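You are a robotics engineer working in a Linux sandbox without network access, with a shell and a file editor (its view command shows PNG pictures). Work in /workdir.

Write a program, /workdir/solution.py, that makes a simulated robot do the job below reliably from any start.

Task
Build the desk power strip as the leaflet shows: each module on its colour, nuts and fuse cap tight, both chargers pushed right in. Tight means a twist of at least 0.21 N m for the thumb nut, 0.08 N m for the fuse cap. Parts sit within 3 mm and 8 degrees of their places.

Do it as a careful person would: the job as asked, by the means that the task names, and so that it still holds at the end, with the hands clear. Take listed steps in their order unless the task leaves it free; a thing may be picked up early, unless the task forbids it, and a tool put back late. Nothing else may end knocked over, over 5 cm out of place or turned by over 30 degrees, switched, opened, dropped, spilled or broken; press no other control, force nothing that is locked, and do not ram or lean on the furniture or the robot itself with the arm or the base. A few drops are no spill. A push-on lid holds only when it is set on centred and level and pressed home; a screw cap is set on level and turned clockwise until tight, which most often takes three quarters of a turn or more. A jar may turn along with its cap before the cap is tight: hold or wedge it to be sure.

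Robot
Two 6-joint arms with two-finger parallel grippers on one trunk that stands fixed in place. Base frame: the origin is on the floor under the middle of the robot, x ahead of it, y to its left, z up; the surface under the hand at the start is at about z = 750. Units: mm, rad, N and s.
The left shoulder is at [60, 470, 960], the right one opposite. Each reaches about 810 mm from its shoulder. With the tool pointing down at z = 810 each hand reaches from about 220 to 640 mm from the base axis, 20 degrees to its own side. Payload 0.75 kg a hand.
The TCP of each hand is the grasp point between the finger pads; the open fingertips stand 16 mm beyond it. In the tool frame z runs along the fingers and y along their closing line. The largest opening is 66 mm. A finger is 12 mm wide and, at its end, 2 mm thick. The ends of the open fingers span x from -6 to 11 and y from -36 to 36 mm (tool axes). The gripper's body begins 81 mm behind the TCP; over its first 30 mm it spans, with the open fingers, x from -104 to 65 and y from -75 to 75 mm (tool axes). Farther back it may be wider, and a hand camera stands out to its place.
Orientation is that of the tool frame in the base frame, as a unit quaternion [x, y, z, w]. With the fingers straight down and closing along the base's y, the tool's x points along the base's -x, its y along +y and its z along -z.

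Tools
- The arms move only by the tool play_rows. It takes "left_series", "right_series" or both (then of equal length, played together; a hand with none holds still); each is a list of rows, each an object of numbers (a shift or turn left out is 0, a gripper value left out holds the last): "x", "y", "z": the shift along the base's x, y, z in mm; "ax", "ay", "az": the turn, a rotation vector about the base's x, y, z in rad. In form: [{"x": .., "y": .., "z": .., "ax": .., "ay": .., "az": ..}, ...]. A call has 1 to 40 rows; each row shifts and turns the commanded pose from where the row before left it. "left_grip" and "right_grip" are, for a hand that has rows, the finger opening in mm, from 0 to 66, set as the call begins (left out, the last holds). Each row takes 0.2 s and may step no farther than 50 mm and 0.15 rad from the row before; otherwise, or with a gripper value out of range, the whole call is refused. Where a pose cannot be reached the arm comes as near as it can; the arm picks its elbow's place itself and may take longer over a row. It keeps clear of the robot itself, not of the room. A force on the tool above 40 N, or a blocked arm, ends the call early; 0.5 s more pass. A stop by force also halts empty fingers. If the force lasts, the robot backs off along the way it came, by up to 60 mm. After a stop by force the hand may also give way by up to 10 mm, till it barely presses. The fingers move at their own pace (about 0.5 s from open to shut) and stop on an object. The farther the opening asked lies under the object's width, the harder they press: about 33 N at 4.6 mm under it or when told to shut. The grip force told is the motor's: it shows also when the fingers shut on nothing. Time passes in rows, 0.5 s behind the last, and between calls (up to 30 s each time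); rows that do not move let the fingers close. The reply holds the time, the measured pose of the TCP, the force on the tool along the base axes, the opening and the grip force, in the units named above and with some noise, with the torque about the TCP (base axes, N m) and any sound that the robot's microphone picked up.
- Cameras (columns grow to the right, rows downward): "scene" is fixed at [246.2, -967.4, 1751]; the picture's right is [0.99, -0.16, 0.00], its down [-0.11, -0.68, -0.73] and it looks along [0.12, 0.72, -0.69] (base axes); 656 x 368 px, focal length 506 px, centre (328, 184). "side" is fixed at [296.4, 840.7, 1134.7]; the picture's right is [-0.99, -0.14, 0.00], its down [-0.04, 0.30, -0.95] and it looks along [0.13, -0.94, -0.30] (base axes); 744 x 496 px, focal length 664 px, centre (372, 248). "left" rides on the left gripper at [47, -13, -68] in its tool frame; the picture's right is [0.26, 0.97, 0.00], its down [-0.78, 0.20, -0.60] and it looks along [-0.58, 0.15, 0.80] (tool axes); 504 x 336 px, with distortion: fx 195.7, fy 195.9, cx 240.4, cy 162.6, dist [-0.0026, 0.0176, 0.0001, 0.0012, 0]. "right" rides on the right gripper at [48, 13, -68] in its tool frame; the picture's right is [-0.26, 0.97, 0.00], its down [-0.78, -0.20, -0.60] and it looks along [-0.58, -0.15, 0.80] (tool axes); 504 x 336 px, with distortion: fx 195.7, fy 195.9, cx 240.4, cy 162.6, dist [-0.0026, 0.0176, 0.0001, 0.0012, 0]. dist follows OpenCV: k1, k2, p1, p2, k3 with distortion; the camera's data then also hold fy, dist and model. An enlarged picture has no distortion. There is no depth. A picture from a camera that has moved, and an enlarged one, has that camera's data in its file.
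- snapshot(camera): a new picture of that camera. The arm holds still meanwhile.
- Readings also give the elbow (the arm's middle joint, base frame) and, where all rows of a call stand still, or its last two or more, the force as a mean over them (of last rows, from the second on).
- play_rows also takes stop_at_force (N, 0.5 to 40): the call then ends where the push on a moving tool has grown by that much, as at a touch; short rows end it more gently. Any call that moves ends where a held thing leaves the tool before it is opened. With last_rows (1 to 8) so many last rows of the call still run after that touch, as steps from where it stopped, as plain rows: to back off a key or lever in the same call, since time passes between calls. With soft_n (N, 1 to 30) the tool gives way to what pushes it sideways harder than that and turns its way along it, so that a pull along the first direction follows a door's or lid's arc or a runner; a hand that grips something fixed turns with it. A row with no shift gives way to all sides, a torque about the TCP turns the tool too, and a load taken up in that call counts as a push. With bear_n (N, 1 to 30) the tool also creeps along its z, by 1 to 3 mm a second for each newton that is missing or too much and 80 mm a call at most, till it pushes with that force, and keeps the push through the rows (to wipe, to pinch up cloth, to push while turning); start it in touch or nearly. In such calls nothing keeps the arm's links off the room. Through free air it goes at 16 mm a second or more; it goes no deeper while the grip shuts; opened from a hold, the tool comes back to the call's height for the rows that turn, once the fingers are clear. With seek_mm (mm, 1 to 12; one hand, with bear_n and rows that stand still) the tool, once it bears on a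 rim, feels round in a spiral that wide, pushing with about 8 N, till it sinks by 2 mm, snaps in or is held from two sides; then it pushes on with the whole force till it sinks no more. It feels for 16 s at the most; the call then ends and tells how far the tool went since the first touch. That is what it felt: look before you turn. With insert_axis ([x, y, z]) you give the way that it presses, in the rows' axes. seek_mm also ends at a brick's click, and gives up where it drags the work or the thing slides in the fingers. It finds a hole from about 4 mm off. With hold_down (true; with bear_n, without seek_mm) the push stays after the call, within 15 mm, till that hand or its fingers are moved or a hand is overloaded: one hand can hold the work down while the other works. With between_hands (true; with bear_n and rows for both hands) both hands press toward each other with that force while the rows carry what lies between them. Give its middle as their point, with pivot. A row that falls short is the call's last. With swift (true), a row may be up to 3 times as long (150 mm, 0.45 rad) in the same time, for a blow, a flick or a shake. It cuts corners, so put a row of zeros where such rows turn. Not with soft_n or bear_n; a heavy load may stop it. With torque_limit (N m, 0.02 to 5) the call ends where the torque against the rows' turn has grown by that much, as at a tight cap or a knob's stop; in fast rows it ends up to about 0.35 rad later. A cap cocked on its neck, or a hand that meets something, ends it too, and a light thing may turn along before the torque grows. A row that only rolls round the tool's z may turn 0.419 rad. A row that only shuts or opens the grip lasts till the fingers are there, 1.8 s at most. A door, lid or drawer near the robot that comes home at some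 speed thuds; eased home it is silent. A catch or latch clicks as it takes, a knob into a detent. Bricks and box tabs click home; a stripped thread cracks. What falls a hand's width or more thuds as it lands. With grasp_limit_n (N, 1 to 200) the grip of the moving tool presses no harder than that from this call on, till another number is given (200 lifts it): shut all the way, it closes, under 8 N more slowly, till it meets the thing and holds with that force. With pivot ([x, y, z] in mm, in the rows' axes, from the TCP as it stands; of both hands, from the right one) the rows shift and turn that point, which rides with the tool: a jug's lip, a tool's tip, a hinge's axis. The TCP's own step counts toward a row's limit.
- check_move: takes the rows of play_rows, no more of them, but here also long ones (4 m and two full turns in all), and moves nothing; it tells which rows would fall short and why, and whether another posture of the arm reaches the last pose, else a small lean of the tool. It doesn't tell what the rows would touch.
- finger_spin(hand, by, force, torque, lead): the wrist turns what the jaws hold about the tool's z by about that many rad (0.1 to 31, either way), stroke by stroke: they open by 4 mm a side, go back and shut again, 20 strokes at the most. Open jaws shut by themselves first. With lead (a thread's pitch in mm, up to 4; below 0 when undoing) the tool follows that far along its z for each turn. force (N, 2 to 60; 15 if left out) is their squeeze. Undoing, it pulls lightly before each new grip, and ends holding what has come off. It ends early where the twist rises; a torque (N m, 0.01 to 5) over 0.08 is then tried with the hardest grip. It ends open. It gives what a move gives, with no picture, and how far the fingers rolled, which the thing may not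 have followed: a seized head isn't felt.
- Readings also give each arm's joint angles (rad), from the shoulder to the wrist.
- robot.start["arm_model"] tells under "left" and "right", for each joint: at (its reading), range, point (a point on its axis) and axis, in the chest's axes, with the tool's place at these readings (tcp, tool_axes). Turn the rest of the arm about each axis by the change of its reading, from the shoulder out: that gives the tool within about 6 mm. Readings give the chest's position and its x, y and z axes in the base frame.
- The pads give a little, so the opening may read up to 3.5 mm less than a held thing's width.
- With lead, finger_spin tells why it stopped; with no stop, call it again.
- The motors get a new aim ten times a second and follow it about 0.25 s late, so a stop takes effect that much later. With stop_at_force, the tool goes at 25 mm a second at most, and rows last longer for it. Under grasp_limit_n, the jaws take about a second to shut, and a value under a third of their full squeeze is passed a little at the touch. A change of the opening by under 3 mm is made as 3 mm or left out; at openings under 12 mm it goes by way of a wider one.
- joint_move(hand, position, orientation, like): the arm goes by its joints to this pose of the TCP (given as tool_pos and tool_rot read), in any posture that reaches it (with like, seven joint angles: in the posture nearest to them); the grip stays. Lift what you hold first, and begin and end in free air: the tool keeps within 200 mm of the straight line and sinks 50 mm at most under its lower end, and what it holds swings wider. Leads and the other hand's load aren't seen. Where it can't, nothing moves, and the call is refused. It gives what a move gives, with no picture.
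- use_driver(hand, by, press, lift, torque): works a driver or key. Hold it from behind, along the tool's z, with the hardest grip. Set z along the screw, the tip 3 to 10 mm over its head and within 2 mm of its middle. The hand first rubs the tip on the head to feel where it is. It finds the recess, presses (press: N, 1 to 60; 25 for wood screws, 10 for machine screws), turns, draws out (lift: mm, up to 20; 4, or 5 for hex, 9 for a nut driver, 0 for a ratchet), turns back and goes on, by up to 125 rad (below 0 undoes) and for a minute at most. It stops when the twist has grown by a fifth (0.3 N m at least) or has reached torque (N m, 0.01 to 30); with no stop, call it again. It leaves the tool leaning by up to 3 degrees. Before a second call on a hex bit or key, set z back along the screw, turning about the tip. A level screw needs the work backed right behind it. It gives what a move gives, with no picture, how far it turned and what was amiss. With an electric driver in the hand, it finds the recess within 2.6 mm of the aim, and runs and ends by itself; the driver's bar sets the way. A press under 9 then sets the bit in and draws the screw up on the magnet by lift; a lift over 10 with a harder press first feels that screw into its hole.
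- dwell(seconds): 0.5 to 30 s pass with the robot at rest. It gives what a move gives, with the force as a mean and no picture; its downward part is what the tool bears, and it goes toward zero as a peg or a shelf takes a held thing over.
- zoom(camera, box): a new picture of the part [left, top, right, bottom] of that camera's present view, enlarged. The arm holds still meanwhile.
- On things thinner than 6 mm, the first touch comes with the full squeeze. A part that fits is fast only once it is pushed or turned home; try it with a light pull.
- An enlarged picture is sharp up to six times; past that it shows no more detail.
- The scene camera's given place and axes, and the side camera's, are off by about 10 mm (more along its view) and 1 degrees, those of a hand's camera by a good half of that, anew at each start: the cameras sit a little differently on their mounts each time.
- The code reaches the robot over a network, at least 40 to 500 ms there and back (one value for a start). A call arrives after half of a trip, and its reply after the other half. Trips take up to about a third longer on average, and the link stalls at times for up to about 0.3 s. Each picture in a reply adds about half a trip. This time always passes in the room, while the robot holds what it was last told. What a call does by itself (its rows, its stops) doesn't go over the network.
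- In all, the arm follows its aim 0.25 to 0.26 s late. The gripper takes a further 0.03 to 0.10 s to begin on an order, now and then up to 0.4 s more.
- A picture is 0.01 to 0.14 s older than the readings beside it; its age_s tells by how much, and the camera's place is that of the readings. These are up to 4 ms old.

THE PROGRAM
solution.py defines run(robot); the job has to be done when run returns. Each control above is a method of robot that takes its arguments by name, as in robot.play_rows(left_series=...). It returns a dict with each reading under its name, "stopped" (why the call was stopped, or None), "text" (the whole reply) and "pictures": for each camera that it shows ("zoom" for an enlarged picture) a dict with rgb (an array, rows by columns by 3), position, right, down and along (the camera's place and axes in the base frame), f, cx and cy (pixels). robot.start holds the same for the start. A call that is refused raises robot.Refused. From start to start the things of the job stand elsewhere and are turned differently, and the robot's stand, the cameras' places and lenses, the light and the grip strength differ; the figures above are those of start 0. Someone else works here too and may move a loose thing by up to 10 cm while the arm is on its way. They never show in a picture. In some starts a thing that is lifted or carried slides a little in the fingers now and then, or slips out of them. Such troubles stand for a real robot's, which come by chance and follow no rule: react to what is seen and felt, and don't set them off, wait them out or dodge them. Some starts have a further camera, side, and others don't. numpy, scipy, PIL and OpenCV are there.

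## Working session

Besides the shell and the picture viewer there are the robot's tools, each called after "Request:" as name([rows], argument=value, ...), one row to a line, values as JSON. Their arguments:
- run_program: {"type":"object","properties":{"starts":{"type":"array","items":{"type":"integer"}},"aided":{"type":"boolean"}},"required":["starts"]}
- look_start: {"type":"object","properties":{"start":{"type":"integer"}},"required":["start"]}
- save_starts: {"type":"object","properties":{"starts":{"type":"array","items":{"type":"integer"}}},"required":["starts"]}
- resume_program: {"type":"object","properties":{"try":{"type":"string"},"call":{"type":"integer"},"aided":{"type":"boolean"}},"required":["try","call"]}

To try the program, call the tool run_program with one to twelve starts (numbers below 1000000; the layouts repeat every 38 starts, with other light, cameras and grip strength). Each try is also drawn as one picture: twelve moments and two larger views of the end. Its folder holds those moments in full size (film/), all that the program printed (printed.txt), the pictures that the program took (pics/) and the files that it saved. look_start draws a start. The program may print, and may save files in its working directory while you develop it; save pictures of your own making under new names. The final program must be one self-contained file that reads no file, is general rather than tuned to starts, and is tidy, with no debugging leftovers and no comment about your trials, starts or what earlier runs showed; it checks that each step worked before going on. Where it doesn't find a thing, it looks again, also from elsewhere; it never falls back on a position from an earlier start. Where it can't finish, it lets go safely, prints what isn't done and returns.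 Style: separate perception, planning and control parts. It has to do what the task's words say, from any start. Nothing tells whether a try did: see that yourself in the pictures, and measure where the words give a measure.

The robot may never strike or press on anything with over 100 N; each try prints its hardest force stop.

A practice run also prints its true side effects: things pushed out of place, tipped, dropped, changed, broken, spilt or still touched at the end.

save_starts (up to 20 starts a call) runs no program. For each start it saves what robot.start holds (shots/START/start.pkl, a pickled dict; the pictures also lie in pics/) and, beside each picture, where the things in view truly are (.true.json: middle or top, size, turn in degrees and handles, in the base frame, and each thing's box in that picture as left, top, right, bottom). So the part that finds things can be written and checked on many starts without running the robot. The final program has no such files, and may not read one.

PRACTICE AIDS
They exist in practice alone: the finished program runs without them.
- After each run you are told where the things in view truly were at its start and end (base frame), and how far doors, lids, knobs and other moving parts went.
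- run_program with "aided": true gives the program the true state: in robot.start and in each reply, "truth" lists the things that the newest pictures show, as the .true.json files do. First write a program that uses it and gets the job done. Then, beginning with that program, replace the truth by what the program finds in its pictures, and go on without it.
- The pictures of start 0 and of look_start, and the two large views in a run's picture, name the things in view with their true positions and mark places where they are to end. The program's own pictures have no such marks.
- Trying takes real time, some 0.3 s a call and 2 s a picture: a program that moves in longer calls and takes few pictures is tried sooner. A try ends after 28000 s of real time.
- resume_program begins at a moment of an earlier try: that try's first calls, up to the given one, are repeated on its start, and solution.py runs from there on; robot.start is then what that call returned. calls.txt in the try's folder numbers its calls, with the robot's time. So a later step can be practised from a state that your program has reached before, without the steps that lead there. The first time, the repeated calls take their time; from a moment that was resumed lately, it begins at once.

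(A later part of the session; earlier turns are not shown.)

```bash
cd /workdir; cat src/p_handle.py src/z_run.py src/k_hand.py src/m_cell.py
```

```text
# ======================================================================================
# Handling: picking a part up, laying it down, and passing it to the other hand.
# ======================================================================================

def pick(cell, hand, part, step):
    """Picks a part up, unless it turns out to lie so differently that a new plan is needed."""
    grasp, part.pose = step.grasp, step.pose
    hand.set_opening(grasp.width + step.spare)
    cell.travel(hand, shifted(part.pose @ grasp.tool, HOVER * EZ))
    for height in (20, 8):
        sight_loose(cell, hand, part, grasp)
        moved = difference(part.pose @ grasp.tool, step.pose @ grasp.tool)
        if norm(moved[:3]) > 6 or norm(moved[3:]) > 0.15:
            hand.rise(25 - height)
            return
        hand.glide(shifted(part.pose @ grasp.tool, height * EZ), 10)
    stopped = hand.arrive(part.pose @ grasp.tool, 2.8)
    if stopped or difference(hand.pose, part.pose @ grasp.tool)[2] > 4 or not hand.shut_on(grasp.width):
        part.sure = False
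        raise Trouble(f"the fingers missed the {part.kind}")
    hand.take_load(part, grasp.width)
    hand.glide(shifted(hand.pose, 14 * EZ), 7, touching=True)
    hand.rise(HOVER - 14)
    sight_load(cell, hand)


def let_go(hand, spare):
    """Opens the jaws round the load and lifts them off it."""
    part = hand.give_up_load()
    hand.set_opening(hand.width + spare, 3)
    hand.glide(shifted(hand.pose, 14 * EZ), 7)
    hand.rise(HOVER - 14)
    return part


def lay(cell, hand, step):
    """Lays the load on the board."""
    cell.travel(hand, shifted(step.pose, 30 * EZ) @ inverse(hand.grip))
    sight_load(cell, hand)
    for height in (14, 5, -1.5):
        hand.glide(shifted(step.pose, height * EZ) @ inverse(hand.grip), 6, touching=height < 0)
    part = let_go(hand, step.spare)
    part.pose = pose(np.r_[part.pose[:2, 3], step.pose[2, 3]], step.pose[:3, :3])


def hand_over(cell, giver, step):
    """Passes the load to the other hand, which closes in on it by its own camera."""
    taker, part, grasp = cell.other(giver), giver.load, step.grasp
    taker.set_opening(grasp.width + step.spare)
    cell.travel(giver, step.pose @ inverse(giver.grip))
    sight_load(cell, giver)
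    seen = giver.pose @ giver.grip
    cell.travel(taker, seen @ grasp.tool @ pose(-HOVER * EZ))
    for back in (22, 9, 0):
        view = cell.picture(taker.side, around(apply(seen, part.shape.centre), part.shape.radius + 15))
        fit = track(part.shape, seen, [view], (2, 2, 2, 0.03, 0.03, 0.03), 9, 0.0, axes=view.pose[:3, :3])
        if fit.support < SEEN:
            raise Trouble(f"the {taker.side} hand does not see the {part.kind} in the other")
        seen = unspun(part.kind, fit.pose, seen)
        taker.arrive(seen @ grasp.tool @ pose(-back * EZ), 2.5 + back)
    giver.stand(1)
    if not taker.shut_on(grasp.width):
        raise Trouble(f"the {taker.side} hand missed the {part.kind}")
    giver.give_up_load().pose = seen
    taker.take_load(part, grasp.width)
    giver.set_opening(giver.width + step.spare, 3)
    giver.glide(giver.pose @ pose(-HOVER * EZ), 10)
    cell.park(giver)
    sight_load(cell, taker)


def set_down(cell, hand):
    """Puts down a load however it sits in the fingers."""
    part = hand.load
    things = cell.things(cell.board, part)
    cell.park(cell.other(hand))
    if part.kind == "cover":
        goals = [cell.board.pose @ pose(ON_BOARD["cover"]) @ spin @ inverse(hand.grip) for spin in symmetries("cover")]
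    else:
        goals = [ahead_of(hand.side, spot) @ pose(12 * EZ, leaned(0, lean, 0))
                 for lean in (0, 25) for spot in free_spots(cell.board.pose, things)]
    hovers = [shifted(goal, HOVER * EZ) for goal in goals]
    cell.travel(hand, next((T for T in hovers if strain(hand.side, T) < np.inf), hovers[0]))
    hand.stand(16, bear_n=2)
    hand.forget_aim()
    let_go(hand, 12).sure = False


def come_free(cell):
    """After trouble: an empty hand opens, and both draw back from whatever they are near."""
    for hand in sorted(cell.hands.values(), key=lambda hand: hand.load is not None):
        other = cell.other(hand)
        hand.stand(2)
        if not hand.load and hand.opening > 2 and hand.reading("grip_force") > 5:
            hand.set_opening(hand.opening + 9, 3)
        if clearance(hand.bodies(), other.bodies()) < 15:
            hand.glide(drawn_in(hand.side, hand.pose @ pose(-HOVER * EZ), 2.0), 10)
        if hand.pose[2, 3] < BOARD_Z + 115:
            hand.rise(min(60.0, BOARD_Z + 120 - hand.pose[2, 3]))


# ======================================================================================
# The job.
# ======================================================================================

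LEAFLET_STEPS = (tuple(POCKETS), ("cover",), ("nut",), ("fuse",), ("cap",), ("charger",))
MOST_TROUBLES = 14


def is_done(part):
    return part.seat is not None and (part.tight or part.kind not in THREADS)


def plan_for(cell, part, spare):
    hand = cell.holder(part)
    things = cell.things(cell.board, part)
    held = hand and (hand.side, Grasp(inverse(hand.grip), hand.width))
    return Route(part, held, cell.seat_poses(part.kind), laying_places(part.kind, cell.board.pose, things),
                 things + [cell.board.body] + cell.room(), spare).plan()


def next_move(cell, parts):
    """The first of the parts for which there is a way to a seat, and the first step of that way."""
    for spare, part in itertools.product((13.0, 6.0), parts):
        steps = part.sure and plan_for(cell, part, spare)
        if steps:
            return part, steps[0]
    parts[0].sure = False
    raise Trouble(f"the hands find no way to take the {parts[0].kind} to its seat")


def advance(cell, parts):
    """Does the next thing that it takes to fit these parts."""
    if not cell.housing.sure and not any(hand.load for hand in cell.hands.values()):
        relocate_long(cell, cell.housing)
    for part in parts:
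        if cell.holder(part) and not (part.sure and cell.housing.sure):
            return set_down(cell, cell.holder(part))
        if part.seat is not None:
            return Screwing(cell, part).run()
    parts = [part for part in parts if cell.holder(part)] or parts
    if not parts[0].sure:
        return locate(cell, parts[0])
    part, step = next_move(cell, parts)
    hand = cell.hands[step.side]
    if step.action == "pass":
        return hand_over(cell, cell.other(hand), step)
    cell.park(cell.other(hand))
    if step.action == "pick":
        return pick(cell, hand, part, step)
    if step.action == "lay":
        return lay(cell, hand, step)
    return Insertion(cell, hand, step).run()


def recover(cell):
    for _ in range(3):
        try:
            return come_free(cell)
        except Trouble as trouble:
            print(f"While coming free: {trouble}.")


def build(cell):
    """Works through the leaflet's steps, trying again after trouble."""
    for kinds in LEAFLET_STEPS:
        troubles = 0
        for moves in itertools.count():
            parts = [part for part in cell.parts if part.kind in kinds and not is_done(part)]
            if not parts:
                break
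            if troubles > MOST_TROUBLES or moves > 50 + 12 * len(kinds):
                raise Trouble(f"the {parts[0].kind} could not be fitted")
            try:
                advance(cell, parts)
            except Trouble as trouble:
                print(f"Trying again: {trouble}.")
                troubles += 1
                cell.parts.remove(parts[0])
                cell.parts.append(parts[0])
                recover(cell)


def wind_up(cell):
    """Puts down whatever is still held and takes the hands out of the way."""
    recover(cell)
    for hand in sorted(cell.hands.values(), key=lambda hand: hand.load is not None):
        try:
            if hand.load:
                set_down(cell, hand)
            cell.park(hand)
        except Trouble as trouble:
            print(f"While winding up: {trouble}.")


def run(robot):
    cell = Cell(robot)
    try:
        take_stock(cell, survey(cell))
        build(cell)
    except Trouble as trouble:
        print(f"Giving up: {trouble}.")
    wind_up(cell)
    left = [part.kind for part in cell.parts if not is_done(part)] if cell.parts else KIT
    print(f"Not done: {', '.join(left)}." if left else "The power strip is built.")


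# ======================================================================================
# Control: one arm, moved by its true pose.
# ======================================================================================

class Trouble(Exception):
    """A step did not work."""


class Link:
    """The robot and its latest readings."""

    def __init__(self, robot):
        self.robot = robot
        self.readings, self.heard = dict(robot.start), ""

    def call(self, name, **arguments):
        try:
            reply = getattr(self.robot, name)(**arguments)
        except self.robot.Refused as refusal:
            raise Trouble(f"{name} was refused: {refusal}") from refusal
        self.readings.update((key, value) for key, value in reply.items() if key != "pictures")
        self.heard += reply["text"].partition("heard:")[2].partition("\n")[0]
        return reply


def as_row(step):
    return dict(zip(("x", "y", "z", "ax", "ay", "az"), map(float, step)))


class Hand:
    """An arm. Its soft joints rest off their aim by a sag, give or take the slack of their friction."""

    SAG = np.array([0.0, -2.7, -1.1, -12.0, -4.0, 0.0]) * 1e-3
    SLACK = np.array([2.4, 3.5, 6.0, 1.5, 1.7, 2.4]) * 1e-3
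    LOADED_SLACK = np.array([0.0, 1.25, 0.0, 2.0, 2.0, 0.0]) * 1e-3

    def __init__(self, side, link, rig):
        self.side, self.link, self.rig = side, link, rig
        self.load, self.grip, self.width = None, None, None
        self.forget_aim()

    def reading(self, name):
        return self.link.readings[f"{self.side}_{name}"]

    @property
    def read_joints(self):
        return joints_for(self.side, tool_reading(self.link.readings, self.side))

    @read_joints.setter
    def read_joints(self, q):
        T = forward(self.side, q)
        self.link.readings[self.side + "_tool_pos"] = T[:3, 3]
        self.link.readings[self.side + "_tool_rot"] = Rotation.from_matrix(T[:3, :3]).as_quat()

    @property
    def joints(self):
        return self.read_joints + self.rig.zeros(self.side)

    @property
    def pose(self):
        return forward(self.side, self.joints)

    @property
    def opening(self):
        return self.reading("opening")

    def bodies(self, q=None):
        """The arm and its load at these joint angles, or as they stand."""
        q = self.joints if q is None else q
        load = [(self.load.shape, forward(self.side, q) @ self.grip)] if self.load else []
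        return arm_bodies(self.side, q, self.opening) + load

    def looseness(self, q):
        """The sag and the slack of the joints at these angles."""
        torques = weight_torques(self.side, q)
        return self.SAG * torques, self.SLACK + self.LOADED_SLACK * np.abs(torques)

    def rows(self, way, pace, extra=0.0):
        """The rows that take the joints along the way, each pulled through its slack, and the aims."""
        last = self.joints
        sag, slack = self.looseness(last)
        side = np.clip((self.aim - self.read_joints - sag) / slack, -1, 1)
        aims = [self.aim]
        for q in way:
            side = np.clip(side + (q - last) / 0.003, -1, 1)
            last = q
            sag, slack = self.looseness(q)
            aims.append(q - self.rig.zeros(self.side) + sag + side * slack + extra)
        aims = np.array(aims)
        aims[:, 2] = np.maximum(aims[:, 2], ELBOW_BEND + 0.15)
        poses = [forward(self.side, aim) for aim in aims]
        steps = np.array([difference(b, a) for a, b in zip(poses, poses[1:])])
        lengths = np.maximum(np.linalg.norm(steps[:, :3], axis=1) / pace, np.linalg.norm(steps[:, 3:], axis=1) / 0.12)
        marks = np.r_[0, np.cumsum(lengths + 1e-9)]
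        count = math.ceil(marks[-1])
        shares = np.arange(1, count + 1) / count
        if count > 3:
            count = math.ceil(1.2 * count)
            shares = np.arange(1, count + 1) / count
            shares = np.interp(shares, (0, 0.15, 0.85, 1), (0, 0.08, 0.92, 1))
        aims = np.array([np.interp(shares * marks[-1], marks, column) for column in aims.T]).T
        poses = poses[:1] + [forward(self.side, aim) for aim in aims]
        return [as_row(difference(b, a)) for a, b in zip(poses, poses[1:])], aims

    def play_rows(self, rows, **options):
        """One call of the robot. Raises Trouble where the load has gone."""
        reply = self.link.call("play_rows", **{self.side + "_series": rows}, **options)
        if reply["stopped"]:
            self.forget_aim()
        if self.load and ("left the tool" in (reply["stopped"] or "") or not self.pinches(self.width)):
            self.forget_aim()
            part = self.give_up_load()
            part.sure = False
            raise Trouble(f"the {part.kind} has left the {self.side} hand")
        return reply

    def follow(self, way, pace=30.0, touching=False, extra=0.0, **options):
        """Moves the joints along the way. Returns why the robot stopped early, if it did."""
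        start = self.joints
        rows, aims = self.rows(way, pace, extra)
        for first in range(0, len(rows), 40):
            stopped = self.play_rows(rows[first:first + 40], **options)["stopped"]
            if stopped:
                return stopped
        self.aim = aims[-1]
        if not touching:
            self.correct_aim(way[-1] - (way[-2] if len(way) > 1 else start), way[-1] - start)
        return None

    def correct_aim(self, last_step, whole_way):
        """In free air, a joint that was driven far rests at the end of its slack, and any within it."""
        sag, slack = self.looseness(self.joints)
        middle = self.read_joints + sag
        driven = (np.abs(last_step) > 0.006) & (last_step * whole_way > 0)
        self.aim = np.where(driven, middle + np.sign(last_step) * slack,
                            np.clip(self.aim, middle - slack, middle + slack))

    def forget_aim(self):
        """After the robot has moved by itself, its aim is taken to lie where the arm rests."""
        self.aim = self.read_joints + self.looseness(self.joints)[0]

    def glide(self, goal, pace=15.0, **options):
        """Moves the tool straight to the goal."""
        return self.follow([joints_for(self.side, T) for T in between(self.pose, goal)], pace, **options)

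    def arrive(self, goal, within):
        """Glides to the goal, and once more if the tool comes to rest too far from it."""
        for _ in range(3):
            stopped = self.glide(goal, 6)
            if stopped or norm(difference(goal, self.pose)[:3]) < within:
                break
        return stopped

    def rise(self, by=HOVER):
        self.glide(drawn_in(self.side, shifted(self.pose, by * EZ), 2.0))

    def stand(self, rows, **options):
        return self.play_rows([as_row(np.zeros(6))] * rows, **options)

    def set_opening(self, opening, rows=2):
        self.stand(rows, **{self.side + "_grip": float(np.clip(opening, 0, OPEN))})

    def pinches(self, width):
        return width - 4.5 < self.opening < width + 2.0

    def shut_on(self, width):
        """Shuts the jaws and tells whether they hold something of that width."""
        self.set_opening(0, 3)
        if self.opening > width + 2.0 or self.reading("grip_force") < 10:
            self.stand(3)
        return self.pinches(width)

    def take_load(self, part, width):
        self.load, self.grip, self.width = part, inverse(self.pose) @ part.pose, width

    def give_up_load(self):
        part, self.load = self.load, None
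        part.pose = self.pose @ self.grip
        return part


# ======================================================================================
# The work cell: both hands, the cameras, and what is known of the room.
# ======================================================================================

class Cell:
    def __init__(self, robot):
        self.link = Link(robot)
        self.rig = Rig(robot.start)
        self.hands = {side: Hand(side, self.link, self.rig) for side in SIDES}
        self.fixed_cameras = [name for name in ("scene", "side") if name in robot.start["pictures"]]
        self.first_views = [self.rig.view(picture, name, robot.start)
                            for name, picture in robot.start["pictures"].items() if name in Rig.BLOCKS]
        self.frames = {view.camera: view for view in self.first_views}
        self.board, self.housing, self.leaflet = Part("board"), Part("housing"), Part("leaflet")
        self.parts, self.pockets = [], {}
        self.explored = False

    def other(self, hand):
        return self.hands[OTHER[hand.side]]

    def nearer_hand(self, point):
        return min(self.hands.values(), key=lambda hand: norm(SHOULDER[hand.side] - point))

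    def fitted(self):
        return [part for part in self.parts if part.seat is not None]

    def free_seats(self, kind):
        """The places along the housing that still lack a part of this kind."""
        mate = FITTINGS[kind].mate
        xs = [0.0] if kind == "cover" else [-STUD_X, STUD_X] if kind == "nut" else self.pockets[mate or kind]
        return [x for x in xs if not any(part.kind == kind and abs(part.seat[0] - x) < 10 for part in self.fitted())]

    def seat_poses(self, kind):
        """The poses in which the hands leave a part of this kind in its free seats."""
        return [self.housing.pose @ pose((x, 0, FITTINGS[kind].left)) for x in self.free_seats(kind)]

    def settle(self, part, x):
        """Notes that a part has gone into its seat at this place along the housing."""
        fitting = FITTINGS[part.kind]
        part.seat, part.sure = np.array([x, 0, fitting.left if part.kind in THREADS else fitting.rest]), True
        self.move_housing(self.housing.pose)

    def strip(self, *but):
        """The housing with what is fitted to it, as one shape."""
        shape = Shape()
        shape.join(self.housing.shape, np.zeros(3))
        for part in self.fitted():
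            if part not in but:
                shape.join(part.shape, part.seat)
        return shape

    def move_housing(self, T):
        self.housing.pose = flat_pose(T[0, 3], T[1, 3], BOARD_Z, yaw_of(T))
        for part in self.fitted():
            part.pose = self.housing.pose @ pose(part.seat)

    def holder(self, part):
        return next((hand for hand in self.hands.values() if hand.load is part), None)

    def things(self, *but):
        """The bodies of the kit where they are, but for these parts."""
        for hand in self.hands.values():
            if hand.load:
                hand.load.pose = hand.pose @ hand.grip
        return [part.body for part in [self.board, self.housing, self.leaflet] + self.parts
                if part.pose is not None and part not in but]

    def room(self):
        """What the hands must keep clear of besides the kit and the arms."""
        shapes = [TABLE, BACKDROP] + [LEAFLET] * (self.leaflet.pose is None) + [UNEXPLORED] * (not self.explored)
        return [(shape, self.board.pose) for shape in shapes] + [TRUNK]

    def obstacles(self, hand, *but):
        other = self.other(hand)
        return (self.room() + self.things(hand.load, *but) + [FEET[other.side]]
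                + arm_bodies(other.side, other.joints, other.opening))

    def travel(self, hand, goal, **options):
        """Takes a hand through free air to a pose."""
        way = free_way(hand.side, hand.joints, joints_for(hand.side, goal), hand.bodies, self.obstacles(hand))
        if way is None:
            raise Trouble(f"no free way for the {hand.side} hand")
        stopped = hand.follow(way, 30.0 if hand.load else 42.0, **options)
        if stopped:
            raise Trouble(f"the {hand.side} hand was stopped on its way: {stopped}")

    def park(self, hand):
        """Takes a hand out of the other's way."""
        goal = pose((340, OUTWARD[hand.side] * 490, 1010), DOWN)
        if norm(hand.pose[:3, 3] - goal[:3, 3]) > 30:
            self.travel(hand, goal)

    def picture(self, camera, points=None):
        """A new view from a camera: the whole of it, or enlarged to take in the points."""
        if points is None:
            picture = self.link.call("snapshot", camera=camera)["pictures"][camera]
        else:
            frame = copy.copy(self.frames[camera])
            if camera in SIDES:
                frame.pose = self.hands[camera].pose @ self.rig.mount(camera)
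            else:
                self.rig.place(frame)
            pixels = np.clip(frame.project(points), 0, frame.size)
            size = frame.size * np.clip((np.ptp(pixels, axis=0) / frame.size).max(), 1 / 6, 1)
            corner = np.clip((pixels.min(0) + pixels.max(0) - size) / 2, 0, frame.size - size)
            box = [int(edge) for edge in np.r_[corner, corner + size]]
            picture = self.link.call("zoom", camera=camera, box=box)["pictures"]["zoom"]
        view = self.rig.view(picture, camera, self.link.readings)
        if camera in SIDES:
            self.hands[camera].read_joints = view.joints[camera]
        return view
```

```bash
cd /workdir; cat src/g_find.py src/d_kit.py
```

```text
# ======================================================================================
# Perception: finding the loose parts by their colours and their edges.
# ======================================================================================

def ramp(values, none, full):
    return np.clip((values - none) / (full - none), 0, 1)


def likeness(colour, rgb, board_light):
    """How much these pixel values look like a colour, from 0 to 1."""
    r, g, b = np.moveaxis(np.log(rgb + 8), -1, 0)
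    light = rgb.mean(-1) / board_light
    grey = ramp(np.abs(r - g), 0.3, 0.17) * ramp(np.abs(b - g), 0.4, 0.25)
    return {"yellow": ramp(g - b, 0.45, 0.75) * ramp(r - g, -0.15, 0) * ramp(r - g, 0.8, 0.55),
            "red": ramp(r - g, 0.5, 0.8),
            "green": ramp(g - r, 0.4, 0.6) * ramp(g - b, 0.22, 0.42),
            "blue": ramp(b - g, 0.2, 0.4),
            "white": grey * ramp(light, 0.9, 1.5),
            "black": grey * ramp(light, 1.1, 0.7)}[colour]


def colour_at(colour, view, points):
    """How much the view shows a colour at each of these points."""
    sample = view.rgb[::4, ::4]
    board = sample[greenness(sample) > 0.7]
    light = np.median(board.mean(1)) if len(board) > 200 else 65.0
    return likeness(colour, view.look_up(view.smooth, view.project(points)), light)


def colour_match(kind, T, views, others):
    """How much a part at this pose has its kind's colour in the views."""
    shape, shares = SHAPES[kind], []
    for view in views:
        eye = apply(inverse(T), view.eye)
        facing = (unit(eye - shape.skin) * shape.normals).sum(1) > 0.3
        points = (shape.skin - shape.normals)[facing][::3]
        points = apply(T, points[~shape.hides(points, eye, -1.5)])
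        shares += list(colour_at(COLOURS[kind], view, points[view.shows(points, others)]))
    return np.mean(shares) if shares else 0.0


def banding(T, views, others):
    """How much the metal ends of a fuse at this pose differ from its body in the views."""
    contrasts = []
    for view in views:
        toward = 3.0 * unit(apply(inverse(T), view.eye) * (1, 1, 0))
        for end, body in ((3, 9), (29, 23)):
            points = apply(T, [about_z(a) @ toward + z * EZ for z in (end, body) for a in (-0.6, 0, 0.6)])
            if view.shows(points, others).all():
                metal, white = view.look_up(view.smooth, view.project(points)).reshape(2, 3, 3)
                contrasts.append(np.abs(metal - white).mean() / (white.mean() + 8))
    return np.mean(contrasts) if contrasts else 0.2


def ground_at(board, point):
    """The height of the board or the table under a point."""
    return BOARD_Z if (np.abs(apply(inverse(board), point)[:2]) < BOARD_SIZE / 2).all() else TABLE_Z


def top_at(point, bodies, board):
    """The height of what is uppermost under a point."""
    ground = ground_at(board, point)
    plumb = np.array([(point[0], point[1], ground + z) for z in range(0, 100, 2)])
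    hidden = np.zeros(len(plumb), bool)
    for shape, T in bodies:
        hidden |= shape.hides(apply(inverse(T), plumb), apply(inverse(T), plumb[-1] + 100 * EZ), 0.0)
    return ground + 2.0 * hidden.sum()


def resting(kind, rotation, point, ground):
    """The pose of a part that lies on the ground, turned so, with its middle over the point."""
    shape = SHAPES[kind]
    lowest = ((shape.skin - shape.centre) @ rotation[2]).min()
    return pose((point[0], point[1], ground - lowest), rotation) @ pose(-shape.centre)


def trued(kind, T):
    """The same pose, a round part being spun about its axis till its y lies level."""
    if kind not in ROUND or math.sin(tilt_of(T)) < 0.02:
        return T
    return T @ turn(EZ * math.atan2(T[2, 1], T[2, 0]))


def unspun(kind, T, before):
    """The same pose, a round part being spun about its axis as it was before."""
    return pose(T[:3, 3], turn_onto(before[:3, 2], T[:3, 2]) @ before[:3, :3]) if kind in ROUND else T


def stands(kind, board):
    return [board @ pose((x, y, IN_STAND[kind])) for x, y in STANDS.get(kind, ())]


def laid_flat(kind, T, board):
    """The pose in which a part near T lies flat on the ground or in its stand, or None if it doesn't."""
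    T = trued(kind, T)
    middle = apply(T, SHAPES[kind].centre)
    axis = np.abs(T[2, :3]).argmax()
    up = T[:3, axis] * np.sign(T[2, axis])
    sunk = IN_STAND.get(kind, 0.0) if T[2, 2] > 0.9 else 0.0
    flat = resting(kind, turn_onto(up, EZ) @ T[:3, :3], middle, ground_at(board, middle) + sunk)
    off = difference(flat @ pose(SHAPES[kind].centre), T @ pose(SHAPES[kind].centre))
    return flat if abs(off[2]) < 2.5 and norm(off[3:]) * SHAPES[kind].radius < 2.0 else None


def likely_rotations(kind, usual):
    """The ways in which a part may be turned: as it mostly lies, or else in any way."""
    if not usual:
        count = 70 if kind in ROUND else 160
        rotations = list(Rotation.random(count, random_state=1).as_matrix())
    else:
        rotations = []
    for rest in USUAL_RESTS[kind] if usual else RESTS[kind]:
        upright = abs(rest[2, 2]) > 0.9
        yaws = [0] if upright and kind in ROUND else range(0, 180 if upright else 360, 15)
        rotations += [about_z(yaw * DEG) @ rest for yaw in yaws]
    return rotations


def best_views(views, point, others, count):
    """The hands' views that show the surroundings of a point best."""
    ball = point + 14 * np.vstack([np.eye(3), -np.eye(3)[:2]])
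    views = [view for view in views if view.camera in SIDES]
    worth = [view.shows(ball, others).mean() ** 2 * min(view.scale(point), 1.5) for view in views]
    return [views[k] for k in np.argsort(worth)[::-1][:count] if worth[k] > 0.05]


def credit(kind, fit, views, others):
    """How well the views bear out a part at a fitted pose, from 0 to 1."""
    colour = ramp(colour_match(kind, fit.pose, views, others), 0.05, 0.35) if kind in COLOURS else 1.0
    bands = ramp(banding(fit.pose, views, others), 0.06, 0.16) if kind == "fuse" else 1.0
    return fit.support * colour * bands * ramp(fit.count, 15, 60)


Sighting = collections.namedtuple("Sighting", "score kind pose")
LOOSE_SIGMA, SNUG_SIGMA = (6, 6, 5, 0.2, 0.2, 0.2), (0.5, 0.5, 0.5, 0.02, 0.02, 0.02)


def fuse_in_stand(T, views, others):
    """The sighting of a fuse in the stand at T; others are the bodies around it, but for the board."""
    fit = fit_pose(SHAPES["stood fuse"], T, views, (3, 3, 1, 0.01, 0.01, 0.01), 7, others)
    others = others + [(SHAPES["board"], fit.pose @ pose((*-np.array(STANDS["fuse"][0]), 0)))]
    alone = fit_pose(SHAPES["fuse"], fit.pose, views, SNUG_SIGMA, 3, others)
    return Sighting(credit("fuse", alone, views, others), "fuse", fit.pose)


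def sunken(shape, T, board):
    points = apply(T, shape.skin)
    lowest = points[points[:, 2].argmin()]
    return lowest[2] < ground_at(board, lowest) - 5


def rough_poses(kind, point, grounds, views, others, usual):
    """A few poses near a point, on one of these grounds, from which to fit a part."""
    shape = SHAPES[kind]
    starts = [resting(kind, rotation, point, ground) for ground in grounds for rotation in likely_rotations(kind, usual)]
    shifts = np.array([(x, y, z) for x in steps_within(16, 4) for y in steps_within(16, 4)
                       for z in ((0,) if usual else (0, 6))])
    starts = promising(shape, starts, shifts, views[:3], 4.0, others, 3 if usual else 12)
    if usual:
        return starts
    tips = np.random.default_rng(0).normal(0, 0.2, (12, 3))
    starts += [swung(T, apply(T, shape.centre), tip) for T in starts for tip in tips]
    return promising(shape, starts, np.array(list(itertools.product((-3, 0, 3), repeat=3))), views, 3.0, others, 6)


def identify(kind, point, views, board, others, usual, seats=()):
    """The best pose for a part of this kind near a point, where it may also be in a stand or in one of the seats."""
    shape, around_it = SHAPES[kind], others + [(SHAPES["board"], board)]
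    views = best_views(views, point, around_it, 6)
    if not views:
        return Sighting(0.0, kind, None)
    starts = [T for T in stands(kind, board) + list(seats) if norm(T[:2, 3] - point[:2]) < 30]
    if kind == "fuse" and starts and starts[0][2, 3] < BOARD_Z + 1:
        stood = fuse_in_stand(starts.pop(0), views, others)
        if stood.score > 0.5:
            return stood._replace(score=max(stood.score, 0.7))
    beneath = [point] if usual else np.vstack([point, around(point, 14.0)])
    grounds = {ground_at(board, point)} | {top_at(spot, others, board) for spot in beneath}
    starts += rough_poses(kind, point, sorted(grounds), views, around_it, usual)
    fits = [fit_pose(shape, T, views, LOOSE_SIGMA, 6, around_it) for T in starts]
    fits = [fit for fit in fits if not sunken(shape, fit.pose, board)] or fits
    fit = fit_pose(shape, best_fit(fits).pose, views, LOOSE_SIGMA, 3, around_it)
    return Sighting(credit(kind, fit, views, around_it), kind, fit.pose)


def likely_spots(colours, views, board, others):
    """For each colour, the places where the views show it together with edges, the likeliest first."""
    xs, ys = np.arange(-620, 621, 5.0), np.arange(-190, 301, 5.0)
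    on_board = np.stack(np.meshgrid(xs, ys, [18.0], indexing="ij"), -1).reshape(-1, 3)
    grid, free = apply(board, on_board), np.ones(len(on_board), bool)
    for shape, T in others:
        free &= (np.abs(apply(inverse(T), grid - 10 * EZ) - shape.centre) > shape.half + 3).any(1)
    seen, busy, tinted = np.zeros(len(grid)), np.zeros(len(grid)), np.zeros((len(colours), len(grid)))
    for view in views:
        beyond = grid + (grid - view.eye) * 16 / (view.eye[2] - grid[:, 2:])
        shown = view.shows(beyond, others, 4.0) & free
        points = grid[shown]
        seen[shown] += 1
        busy[shown] += view.look_up(cv2.blur(np.linalg.norm(view.field(1.0), axis=2), (5, 5)), view.project(points))
        for row, colour in zip(tinted, colours):
            row[shown] += colour_at(colour, view, points)

    def spread(values, width):
        return cv2.GaussianBlur((values / (seen + 0.5)).reshape(len(xs), len(ys)), (0, 0), width)

    def without_ridges(image):
        ridges = [cv2.morphologyEx(image, cv2.MORPH_OPEN, np.ones(size, np.uint8)) for size in ((17, 1), (1, 17))]
        return (image - np.maximum(*ridges)).ravel()

    near_board = 1 / (1 + (np.maximum(np.abs(on_board[:, :2]) - BOARD_SIZE / 2, 0) ** 2).sum(1) / 60 ** 2)
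    spots = {}
    for row, colour in zip(tinted, colours):
        standing_out = np.maximum(spread(row, 1.5) - (0.5 if colour == "white" else 1.0) * spread(row, 7.0), 0)
        worth = without_ridges(standing_out * spread(busy, 2.0) ** (2 if colour == "white" else 1)) * near_board
        spots[colour] = []
        while len(spots[colour]) < 7 and worth.max() > 0.004:
            spots[colour].append(grid[worth.argmax()])
            worth[np.linalg.norm(grid - spots[colour][-1], axis=1) < 30] = 0
    return spots


def overlaps(sighting, others, board):
    """Whether a sighted part would reach deep into another body, or into a stand that isn't its own."""
    shape = SHAPES[sighting.kind]
    core = apply(sighting.pose, shape.centre + 0.6 * (shape.skin - shape.centre))
    others = others + [(SHAPES["board"], board)] * (sighting.kind not in STANDS)
    return any(other.gap(apply(inverse(place), core), 1.0) < 0 for other, place in others)


def find_parts(kinds, views, board, others):
    """Sightings of as many of these parts as the views show; others are the bodies known on the board."""
    wanted, others, found = list(kinds), list(others), []

    def accept(sightings, least):
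        for sighting in sorted(sightings, key=lambda sighting: -sighting.score):
            if sighting.score > least and sighting.kind in wanted and not overlaps(sighting, others, board):
                wanted.remove(sighting.kind)
                others.append((SHAPES[sighting.kind], sighting.pose))
                found.append(sighting)

    for usual, count, least in ((True, 6, 0.65), (True, 6, 0.57), (False, 3, 0.53)):
        colours, sightings = sorted({COLOURS[kind] for kind in wanted}), []
        for colour, spots in likely_spots(colours, views, board, others).items() if colours else ():
            for spot in spots[:count]:
                if all(norm(apply(seen.pose, SHAPES[seen.kind].centre) - spot) > 34 for seen in found):
                    sightings += [identify(kind, spot, views, board, others, usual)
                                  for kind in sorted(set(wanted)) if COLOURS[kind] == colour]
                    accept(sightings, 0.75)
        accept(sightings, least)
    return found


def find_leaflet(views, board, others):
    """The pose of the leaflet behind the board, or None if the views don't show it."""
    shape, guess = SHAPES["leaflet"], board @ pose((-50, 225, TABLE_Z - BOARD_Z))
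    views = sorted(views, key=lambda view: -len(visible_edges(view, shape, guess)[0]))[:5]
    fit = track(shape, guess, views, (8, 8, 1, 0.003, 0.003, 0.03), 70, 0.22, others, (0, 40, 70))
    return fit.pose if fit.support > 0.53 else None


def pocket_places(views, housing):
    """For each kind of module, where along the housing the pockets of its colour lie."""
    kinds = [kind for kind, xs in POCKETS.items() for _ in xs]
    patch = np.array([(x, y, POCKET_FLOOR + 0.3) for x in (-7, 0, 7) for y in (-7, 0, 7)])
    match = 0.1 * np.eye(len(kinds))
    for k, x in enumerate(POCKET_XS):
        points = apply(housing, patch + x * EX)
        shown = [(view, points[view.shows(points, [(SHAPES["housing"], housing)])]) for view in views]
        for n, kind in enumerate(kinds):
            match[n, k] += np.concatenate([[0]] + [colour_at(COLOURS[kind], *pair) for pair in shown]).mean()
    places = collections.defaultdict(list)
    for n, k in zip(*linear_sum_assignment(match, maximize=True)):
        places[kinds[n]].append(POCKET_XS[k])
    return dict(places)


def hollowness(view, T, others):
    """How much darker than its rim the middle of the cap's lower end looks, or None if that is out of sight."""
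    angles = np.arange(24) * math.pi / 12
    ring = np.c_[np.cos(angles), np.sin(angles), 0 * angles]
    levels = []
    for points in (np.vstack([2 * ring, 5 * ring]), 10 * ring):
        points = apply(T, points - 0.3 * EZ)
        shown = view.shows(points, others)
        if shown.mean() < 0.6 or unit(view.eye - T[:3, 3]) @ T[:3, 2] > -0.3:
            return None
        levels.append(np.median(view.look_up(view.smooth, view.project(points[shown])).mean(1)) + 4)
    return 1 - levels[0] / levels[1]


def cap_right_way(T, views, others):
    """The cap's pose with its lower end where the views show the hollow, or None if they can't tell."""
    middle = pose(SHAPES["cap"].centre)
    both = [T, T @ middle @ turn(EY * math.pi) @ inverse(middle)]
    seen = [[value for view in views if (value := hollowness(view, end, others)) is not None] for end in both]
    depths = [np.mean(values) if values else 0.25 for values in seen]
    return both[int(np.argmax(depths))] if abs(depths[0] - depths[1]) > 0.08 else None


# ======================================================================================
# The kit and the robot as shapes. A part's frame has its origin under its middle.
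# ======================================================================================

TABLE_Z, BOARD_Z = 750.0, 756.0
BOARD_SIZE = np.array([800.0, 340.0])
POCKETS = {"fuse module": [-140.0], "switch module": [-84.0], "socket module": [-28.0, 28.0],
           "charging module": [84.0], "network module": [140.0]}
POCKET_XS = sorted(x for xs in POCKETS.values() for x in xs)
POCKET_FLOOR, HOUSING_TOP, STUD_X, STUD_TOP = 14.2, 34.0, 195.0, 64.0
MODULE_TOP, NECK_TOP, COVER_THICKNESS = 34.0, 48.0, 12.0
PIN_Y, PIN_LENGTH = 9.5, 14.0
ON_BOARD = {"housing": (0, 35, 0), "cover": (0, 130, 0)}
STANDS = {"charger": ((270, 95), (345, 95)), "fuse": ((270, 10),)}
IN_STAND = {"charger": 2.0, "fuse": 0.0}
FUSE_STAND = (9.0, 0.0, 10.0)
COLOURS = {"fuse module": "yellow", "switch module": "red", "socket module": "white", "charging module": "green",
           "network module": "blue", "nut": "yellow", "fuse": "white", "cap": "black", "charger": "black"}
ROUND = ("nut", "fuse", "cap")

# How a part goes in: what it goes on or into, and the heights in the housing at which it
# begins to enter, at which the hand lets go of it, and at which it ends.
Fitting = collections.namedtuple("Fitting", "mate entry left rest")
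FITTINGS = {**dict.fromkeys(POCKETS, Fitting(None, HOUSING_TOP, POCKET_FLOOR, POCKET_FLOOR)),
            "cover": Fitting("stud", STUD_TOP, 48.0, HOUSING_TOP),
            "nut": Fitting("stud", STUD_TOP, 54.7, HOUSING_TOP + COVER_THICKNESS),
            "fuse": Fitting("fuse module", POCKET_FLOOR + NECK_TOP, 48.0, 48.0),
            "cap": Fitting("fuse module", POCKET_FLOOR + NECK_TOP, 53.3, 49.0),
            "charger": Fitting("socket module", POCKET_FLOOR + MODULE_TOP, 34.2, 34.2)}

# A thread's pitch, the twist that the task asks for, and the twist to aim at, in N m.
Thread = collections.namedtuple("Thread", "pitch tight aim")
THREADS = {"nut": Thread(1.25, 0.21, 0.38), "cap": Thread(1.5, 0.08, 0.2)}

# The rotations in which a part lies still, and those in which it is mostly found.
UPRIGHT, ON_SIDE, ON_EDGE, UPSIDE_DOWN = np.eye(3), rot(-90 * DEG * EY), rot(90 * DEG * EX), rot(math.pi * EY)
RESTS = {"nut": (UPRIGHT, UPSIDE_DOWN), "fuse": (ON_SIDE,), "cap": (UPRIGHT, ON_SIDE, UPSIDE_DOWN),
         "charger": (ON_SIDE, ON_EDGE, UPSIDE_DOWN), "cover": (UPRIGHT,),
         **{kind: (UPRIGHT, ON_SIDE, ON_EDGE, UPSIDE_DOWN) for kind in POCKETS}}
USUAL_RESTS = {kind: rests[:2 if kind in ("nut", "cap") else 1] for kind, rests in RESTS.items()}


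def board_shape():
    """The board with the stands of the chargers and the fuse."""
    shape = Shape(6.0, 60.0)
    shape.block((0, 0, -3), (*BOARD_SIZE, 6), 1.0, top=2.0, sides=0, bottom=0.6)
    shape.spacing, shape.grain = 3.0, 8.0
    for x, y in STANDS["charger"]:
        shape.block((x, y, 8), (36, 44, 16), top=0.7, sides=0.7, bottom=0.4)
    shape.tube(*STANDS["fuse"][0], *FUSE_STAND, bottom=0.5)
    return shape


def ladder(shape, opening, low, high):
    """The bars of a frame with six openings."""
    middle, height = (low + high) / 2, high - low
    for sign in (-1, 1):
        shape.box((0, sign * (29 + opening[1] / 2) / 2, middle), (430, 29 - opening[1] / 2, height))
    ends = [-215] + [x + sign * opening[0] / 2 for x in POCKET_XS for sign in (-1, 1)] + [215]
    for a, b in zip(ends[::2], ends[1::2]):
        shape.box(((a + b) / 2, 0, middle), (b - a, 58, height))


def stud_shape():
    shape = Shape(1.5)
    shape.tube(0, 0, 4, HOUSING_TOP, STUD_TOP - 1, top=0, sides=0.5, bottom=0.15)
    shape.ring((0, 0, STUD_TOP), 3, 0.5)
    return shape


def housing_shape():
    shape = Shape(3.0, 8.0)
    ladder(shape, (43.4, 46), 2.5, HOUSING_TOP)
    shape.box((0, 0, POCKET_FLOOR / 2 + 1.25), (430, 58, POCKET_FLOOR - 2.5))
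    shape.frame((0, 0, HOUSING_TOP / 2 + 1.25), (430, 58, HOUSING_TOP - 2.5), sides=0.3, bottom=0.3)
    for x in POCKET_XS:
        shape.rectangle(np.array((x, 0, POCKET_FLOOR + 0.1)), (24, 24, 0), 2.0)
        shape.rectangle(np.array((x, 0, POCKET_FLOOR + 0.1)), (43.3, 45.9, 0), 0.2)
        shape.rectangle(np.array((x, 0, HOUSING_TOP)), (45, 48.3, 0), 0.3)
        shape.rectangle(np.array((x, -29.2, 18)), (26.3, 0, 9), 1.5)
    for x in (-STUD_X, STUD_X):
        shape.join(stud_shape(), x * EX)
    return shape


def cover_shape():
    shape = Shape(3.0, 8.0)
    ladder(shape, (37.1, 41.2), 0, COVER_THICKNESS)
    shape.frame((0, 0, COVER_THICKNESS / 2), (430, 58, COVER_THICKNESS), sides=0.6, bottom=0.4)
    for x in POCKET_XS:
        shape.rectangle(np.array((x, 0, COVER_THICKNESS)), (37.1, 41.2, 0))
    for x in (-STUD_X, STUD_X):
        shape.ring((x, 0, COVER_THICKNESS), 5, 1.5)
    return shape


def module_shape(kind):
    shape = Shape()
    shape.box((0, 0, 9.8), (42, 45, 19.6))
    shape.frame((0, 0, 10.8), (42, 45, 17.6), 0.5, bottom=0.5)
    shape.block((0, 0, 25), (35, 38, 18), 1.2, bottom=0)
    face = np.array((0, 0, MODULE_TOP + 0.1))
    if kind == "fuse module":
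        shape.tube(0, 0, 8, MODULE_TOP, NECK_TOP - 0.6, top=0)
        shape.ring((0, 0, NECK_TOP), 7.4, 0.5)
        shape.ring((0, 0, NECK_TOP), 3.9)
    if kind == "switch module":
        shape.rectangle(face, (18, 28, 0))
        shape.block(face + 1.4 * EZ, (14, 24, 3), 0.5, sides=0, bottom=0)
    if kind == "socket module":
        shape.ring(face, 16.3, 0.3)
    for sign in (-1, 1):
        if kind == "socket module":
            shape.ring(face + sign * PIN_Y * EY, 2.4, 2.0)
        if kind == "charging module":
            shape.rectangle(face + sign * 9 * EY, (13.3, 6, 0))
        if kind == "network module":
            shape.rectangle(face + sign * 9.4 * EY, (14.7, 11.9, 0))
    return shape


def nut_shape():
    shape = Shape(1.2)
    shape.tube(0, 0, 14, 6, 16.3, top=0, bottom=0.5)
    shape.tube(0, 0, 8.5, 0, 6, top=0, bottom=0.5)
    shape.ring((0, 0, 17), 13.3)
    shape.ring((0, 0, 17), 4.15, 1.5)
    shape.ring((0, 0, 0), 4.15)
    return shape


def fuse_shape():
    shape = Shape(0.8, 2.0)
    shape.tube(0, 0, 3.15, 0, 32, top=1.5, bottom=1.5)
    for z in (6, 26):
        shape.ring((0, 0, z), 3.15, 0.5)
    return shape


def cap_shape():
    shape = Shape(1.2)
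    shape.tube(0, 0, 13, 0, 33, top=0.5)
    shape.prism(0, 0, 11.2, 33, 36)
    shape.ring((0, 0, 36), 11.2)
    shape.ring((0, 0, 0), 8.6)
    return shape


def charger_shape():
    shape = Shape(1.2)
    shape.block((0, 0, PIN_LENGTH + 20), (26, 36, 40), 4.0)
    shape.rectangle(np.array((0, 0, PIN_LENGTH + 40.1)), (4.2, 9.2, 0), 2.0)
    for y in (-PIN_Y, PIN_Y):
        shape.tube(0, y, 2, 1, PIN_LENGTH, top=0, bottom=0.5)
    return shape


def stood_fuse_shape():
    """The fuse together with its stand."""
    shape = Shape(1.2)
    shape.tube(0, 0, *FUSE_STAND, bottom=0.5)
    shape.join(fuse_shape(), np.zeros(3))
    return shape


def leaflet_shape():
    """The leaflet on its stand, about the middle of its lower edge, with its panels and their boldest drawings."""
    def on_sheet(across, up):
        return np.array([across, up * math.sin(30 * DEG), up * math.cos(30 * DEG)])

    shape = Shape(8.0, 4000.0)
    shape.solid([on_sheet(x, up) + y * EY for x in (-216, 216) for up, y in ((0, 0), (312, 0), (312, 45), (0, 200))])
    for x in (-210, 210):
        shape.line(on_sheet(x, 5), on_sheet(x, 302))
    for x in (-67, 67):
        shape.line(on_sheet(x, 15), on_sheet(x, 270), 0.3)
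    for up in (100, 185, 270):
        shape.line(on_sheet(-200, up), on_sheet(200, up), 0.3)
    for a, b in (((74, 50), (194, 50)), ((-58, 66), (58, 45)), ((-190, 142), (-72, 124)), ((-190, 226), (-72, 208))):
        for edge in (-7, 7):
            shape.line(on_sheet(a[0], a[1] + edge), on_sheet(b[0], b[1] + edge), 2.0)
    return shape


def finger_shape(sign):
    """The finger on this side of the tool's y, as it stands when the jaws are shut."""
    slices = [[(x, sign * y, z) for x in xs for y in ys] for z, xs, ys in (
        (16, (-2, 8.7), (0, 1.3)), (-27, (-24, 19.5), (4.3, 25)), (-36, (-28.5, 28), (5.2, 27.5)),
        (-46, (-32, 29.5), (6, 28)), (-56, (-27, 24), (7, 28)), (-81, (-26, 19), (7, 28)))]
    shape = Shape()
    shape.solid(np.vstack(slices[:2]))
    shape.grain = 9.0
    shape.solid(np.vstack(slices[1:5]))
    shape.solid(np.vstack(slices[4:]))
    return shape


def palm_shape(side):
    """The gripper's rail, body, camera and bracket, in the tool's frame."""
    shape = Shape(grain=14.0)
    shape.box((2.5, 0, -96), (66, 150, 30))
    shape.box((0, 0, -165), (66, 80, 110))
    shape.box((55, -13 if side == "left" else 13, -80), (24, 24, 24))
    shape.solid([(x, y, z) for y in (-25, 25) for x, z in ((-104, -112), (-90, -84), (-30, -115),
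                                                         (-30, -145), (-62, -145))])
    return shape


def link_shape(length):
    shape = Shape(grain=25.0)
    shape.box((0, 0, length / 2), (64, 76, length + 60), 10.0)
    return shape


def kit_shape():
    """The board with the housing on it."""
    shape = board_shape()
    shape.join(housing_shape(), np.array(ON_BOARD["housing"], float))
    return shape


def trunk_shape():
    """The plate that the arms stand on, and its post."""
    shape = Shape(grain=400.0)
    shape.box((-30, 0, 805), (420, 1220, 60))
    shape.prism(-200, 0, 45, 835, 1400)
    return shape


def foot_shape():
    """The base of an arm, about its shoulder."""
    shape = Shape(grain=400.0)
    shape.prism(0, 0, 80, -127, 30)
    return shape


SHAPES = {"board": board_shape(), "kit": kit_shape(), "housing": housing_shape(), "stud": stud_shape(),
          "cover": cover_shape(), "nut": nut_shape(), "fuse": fuse_shape(), "cap": cap_shape(),
          "charger": charger_shape(), "stood fuse": stood_fuse_shape(), "leaflet": leaflet_shape(),
          **{kind: module_shape(kind) for kind in POCKETS}}
FINGERS = {sign: finger_shape(sign) for sign in (-1, 1)}
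PALMS = {side: palm_shape(side) for side in SIDES}
LINK = link_shape(FOREARM)
TRUNK = (trunk_shape(), np.eye(4))
FEET = {side: (foot_shape(), pose(SHOULDER[side])) for side in SIDES}


def gripper_bodies(side, tool, opening):
    """The two fingers and the palm, each as a shape with its pose."""
    fingers = [(FINGERS[sign], shifted(tool, tool[:3, 1] * sign * opening / 2)) for sign in (-1, 1)]
    return fingers + [(PALMS[side], tool)]


def link_bodies(side, q):
    """The forearm and the upper arm."""
    _, points, axes = chain(side, q)
    bodies = []
    for a, b, across in ((points[2], points[3], axes[4]), (points[1], points[2], axes[1])):
        along = unit(b - a)
        bodies.append((LINK, pose(a, np.c_[cross(across, along), across, along])))
    return bodies


def arm_bodies(side, q, opening):
    return gripper_bodies(side, forward(side, q), opening) + link_bodies(side, q)
```

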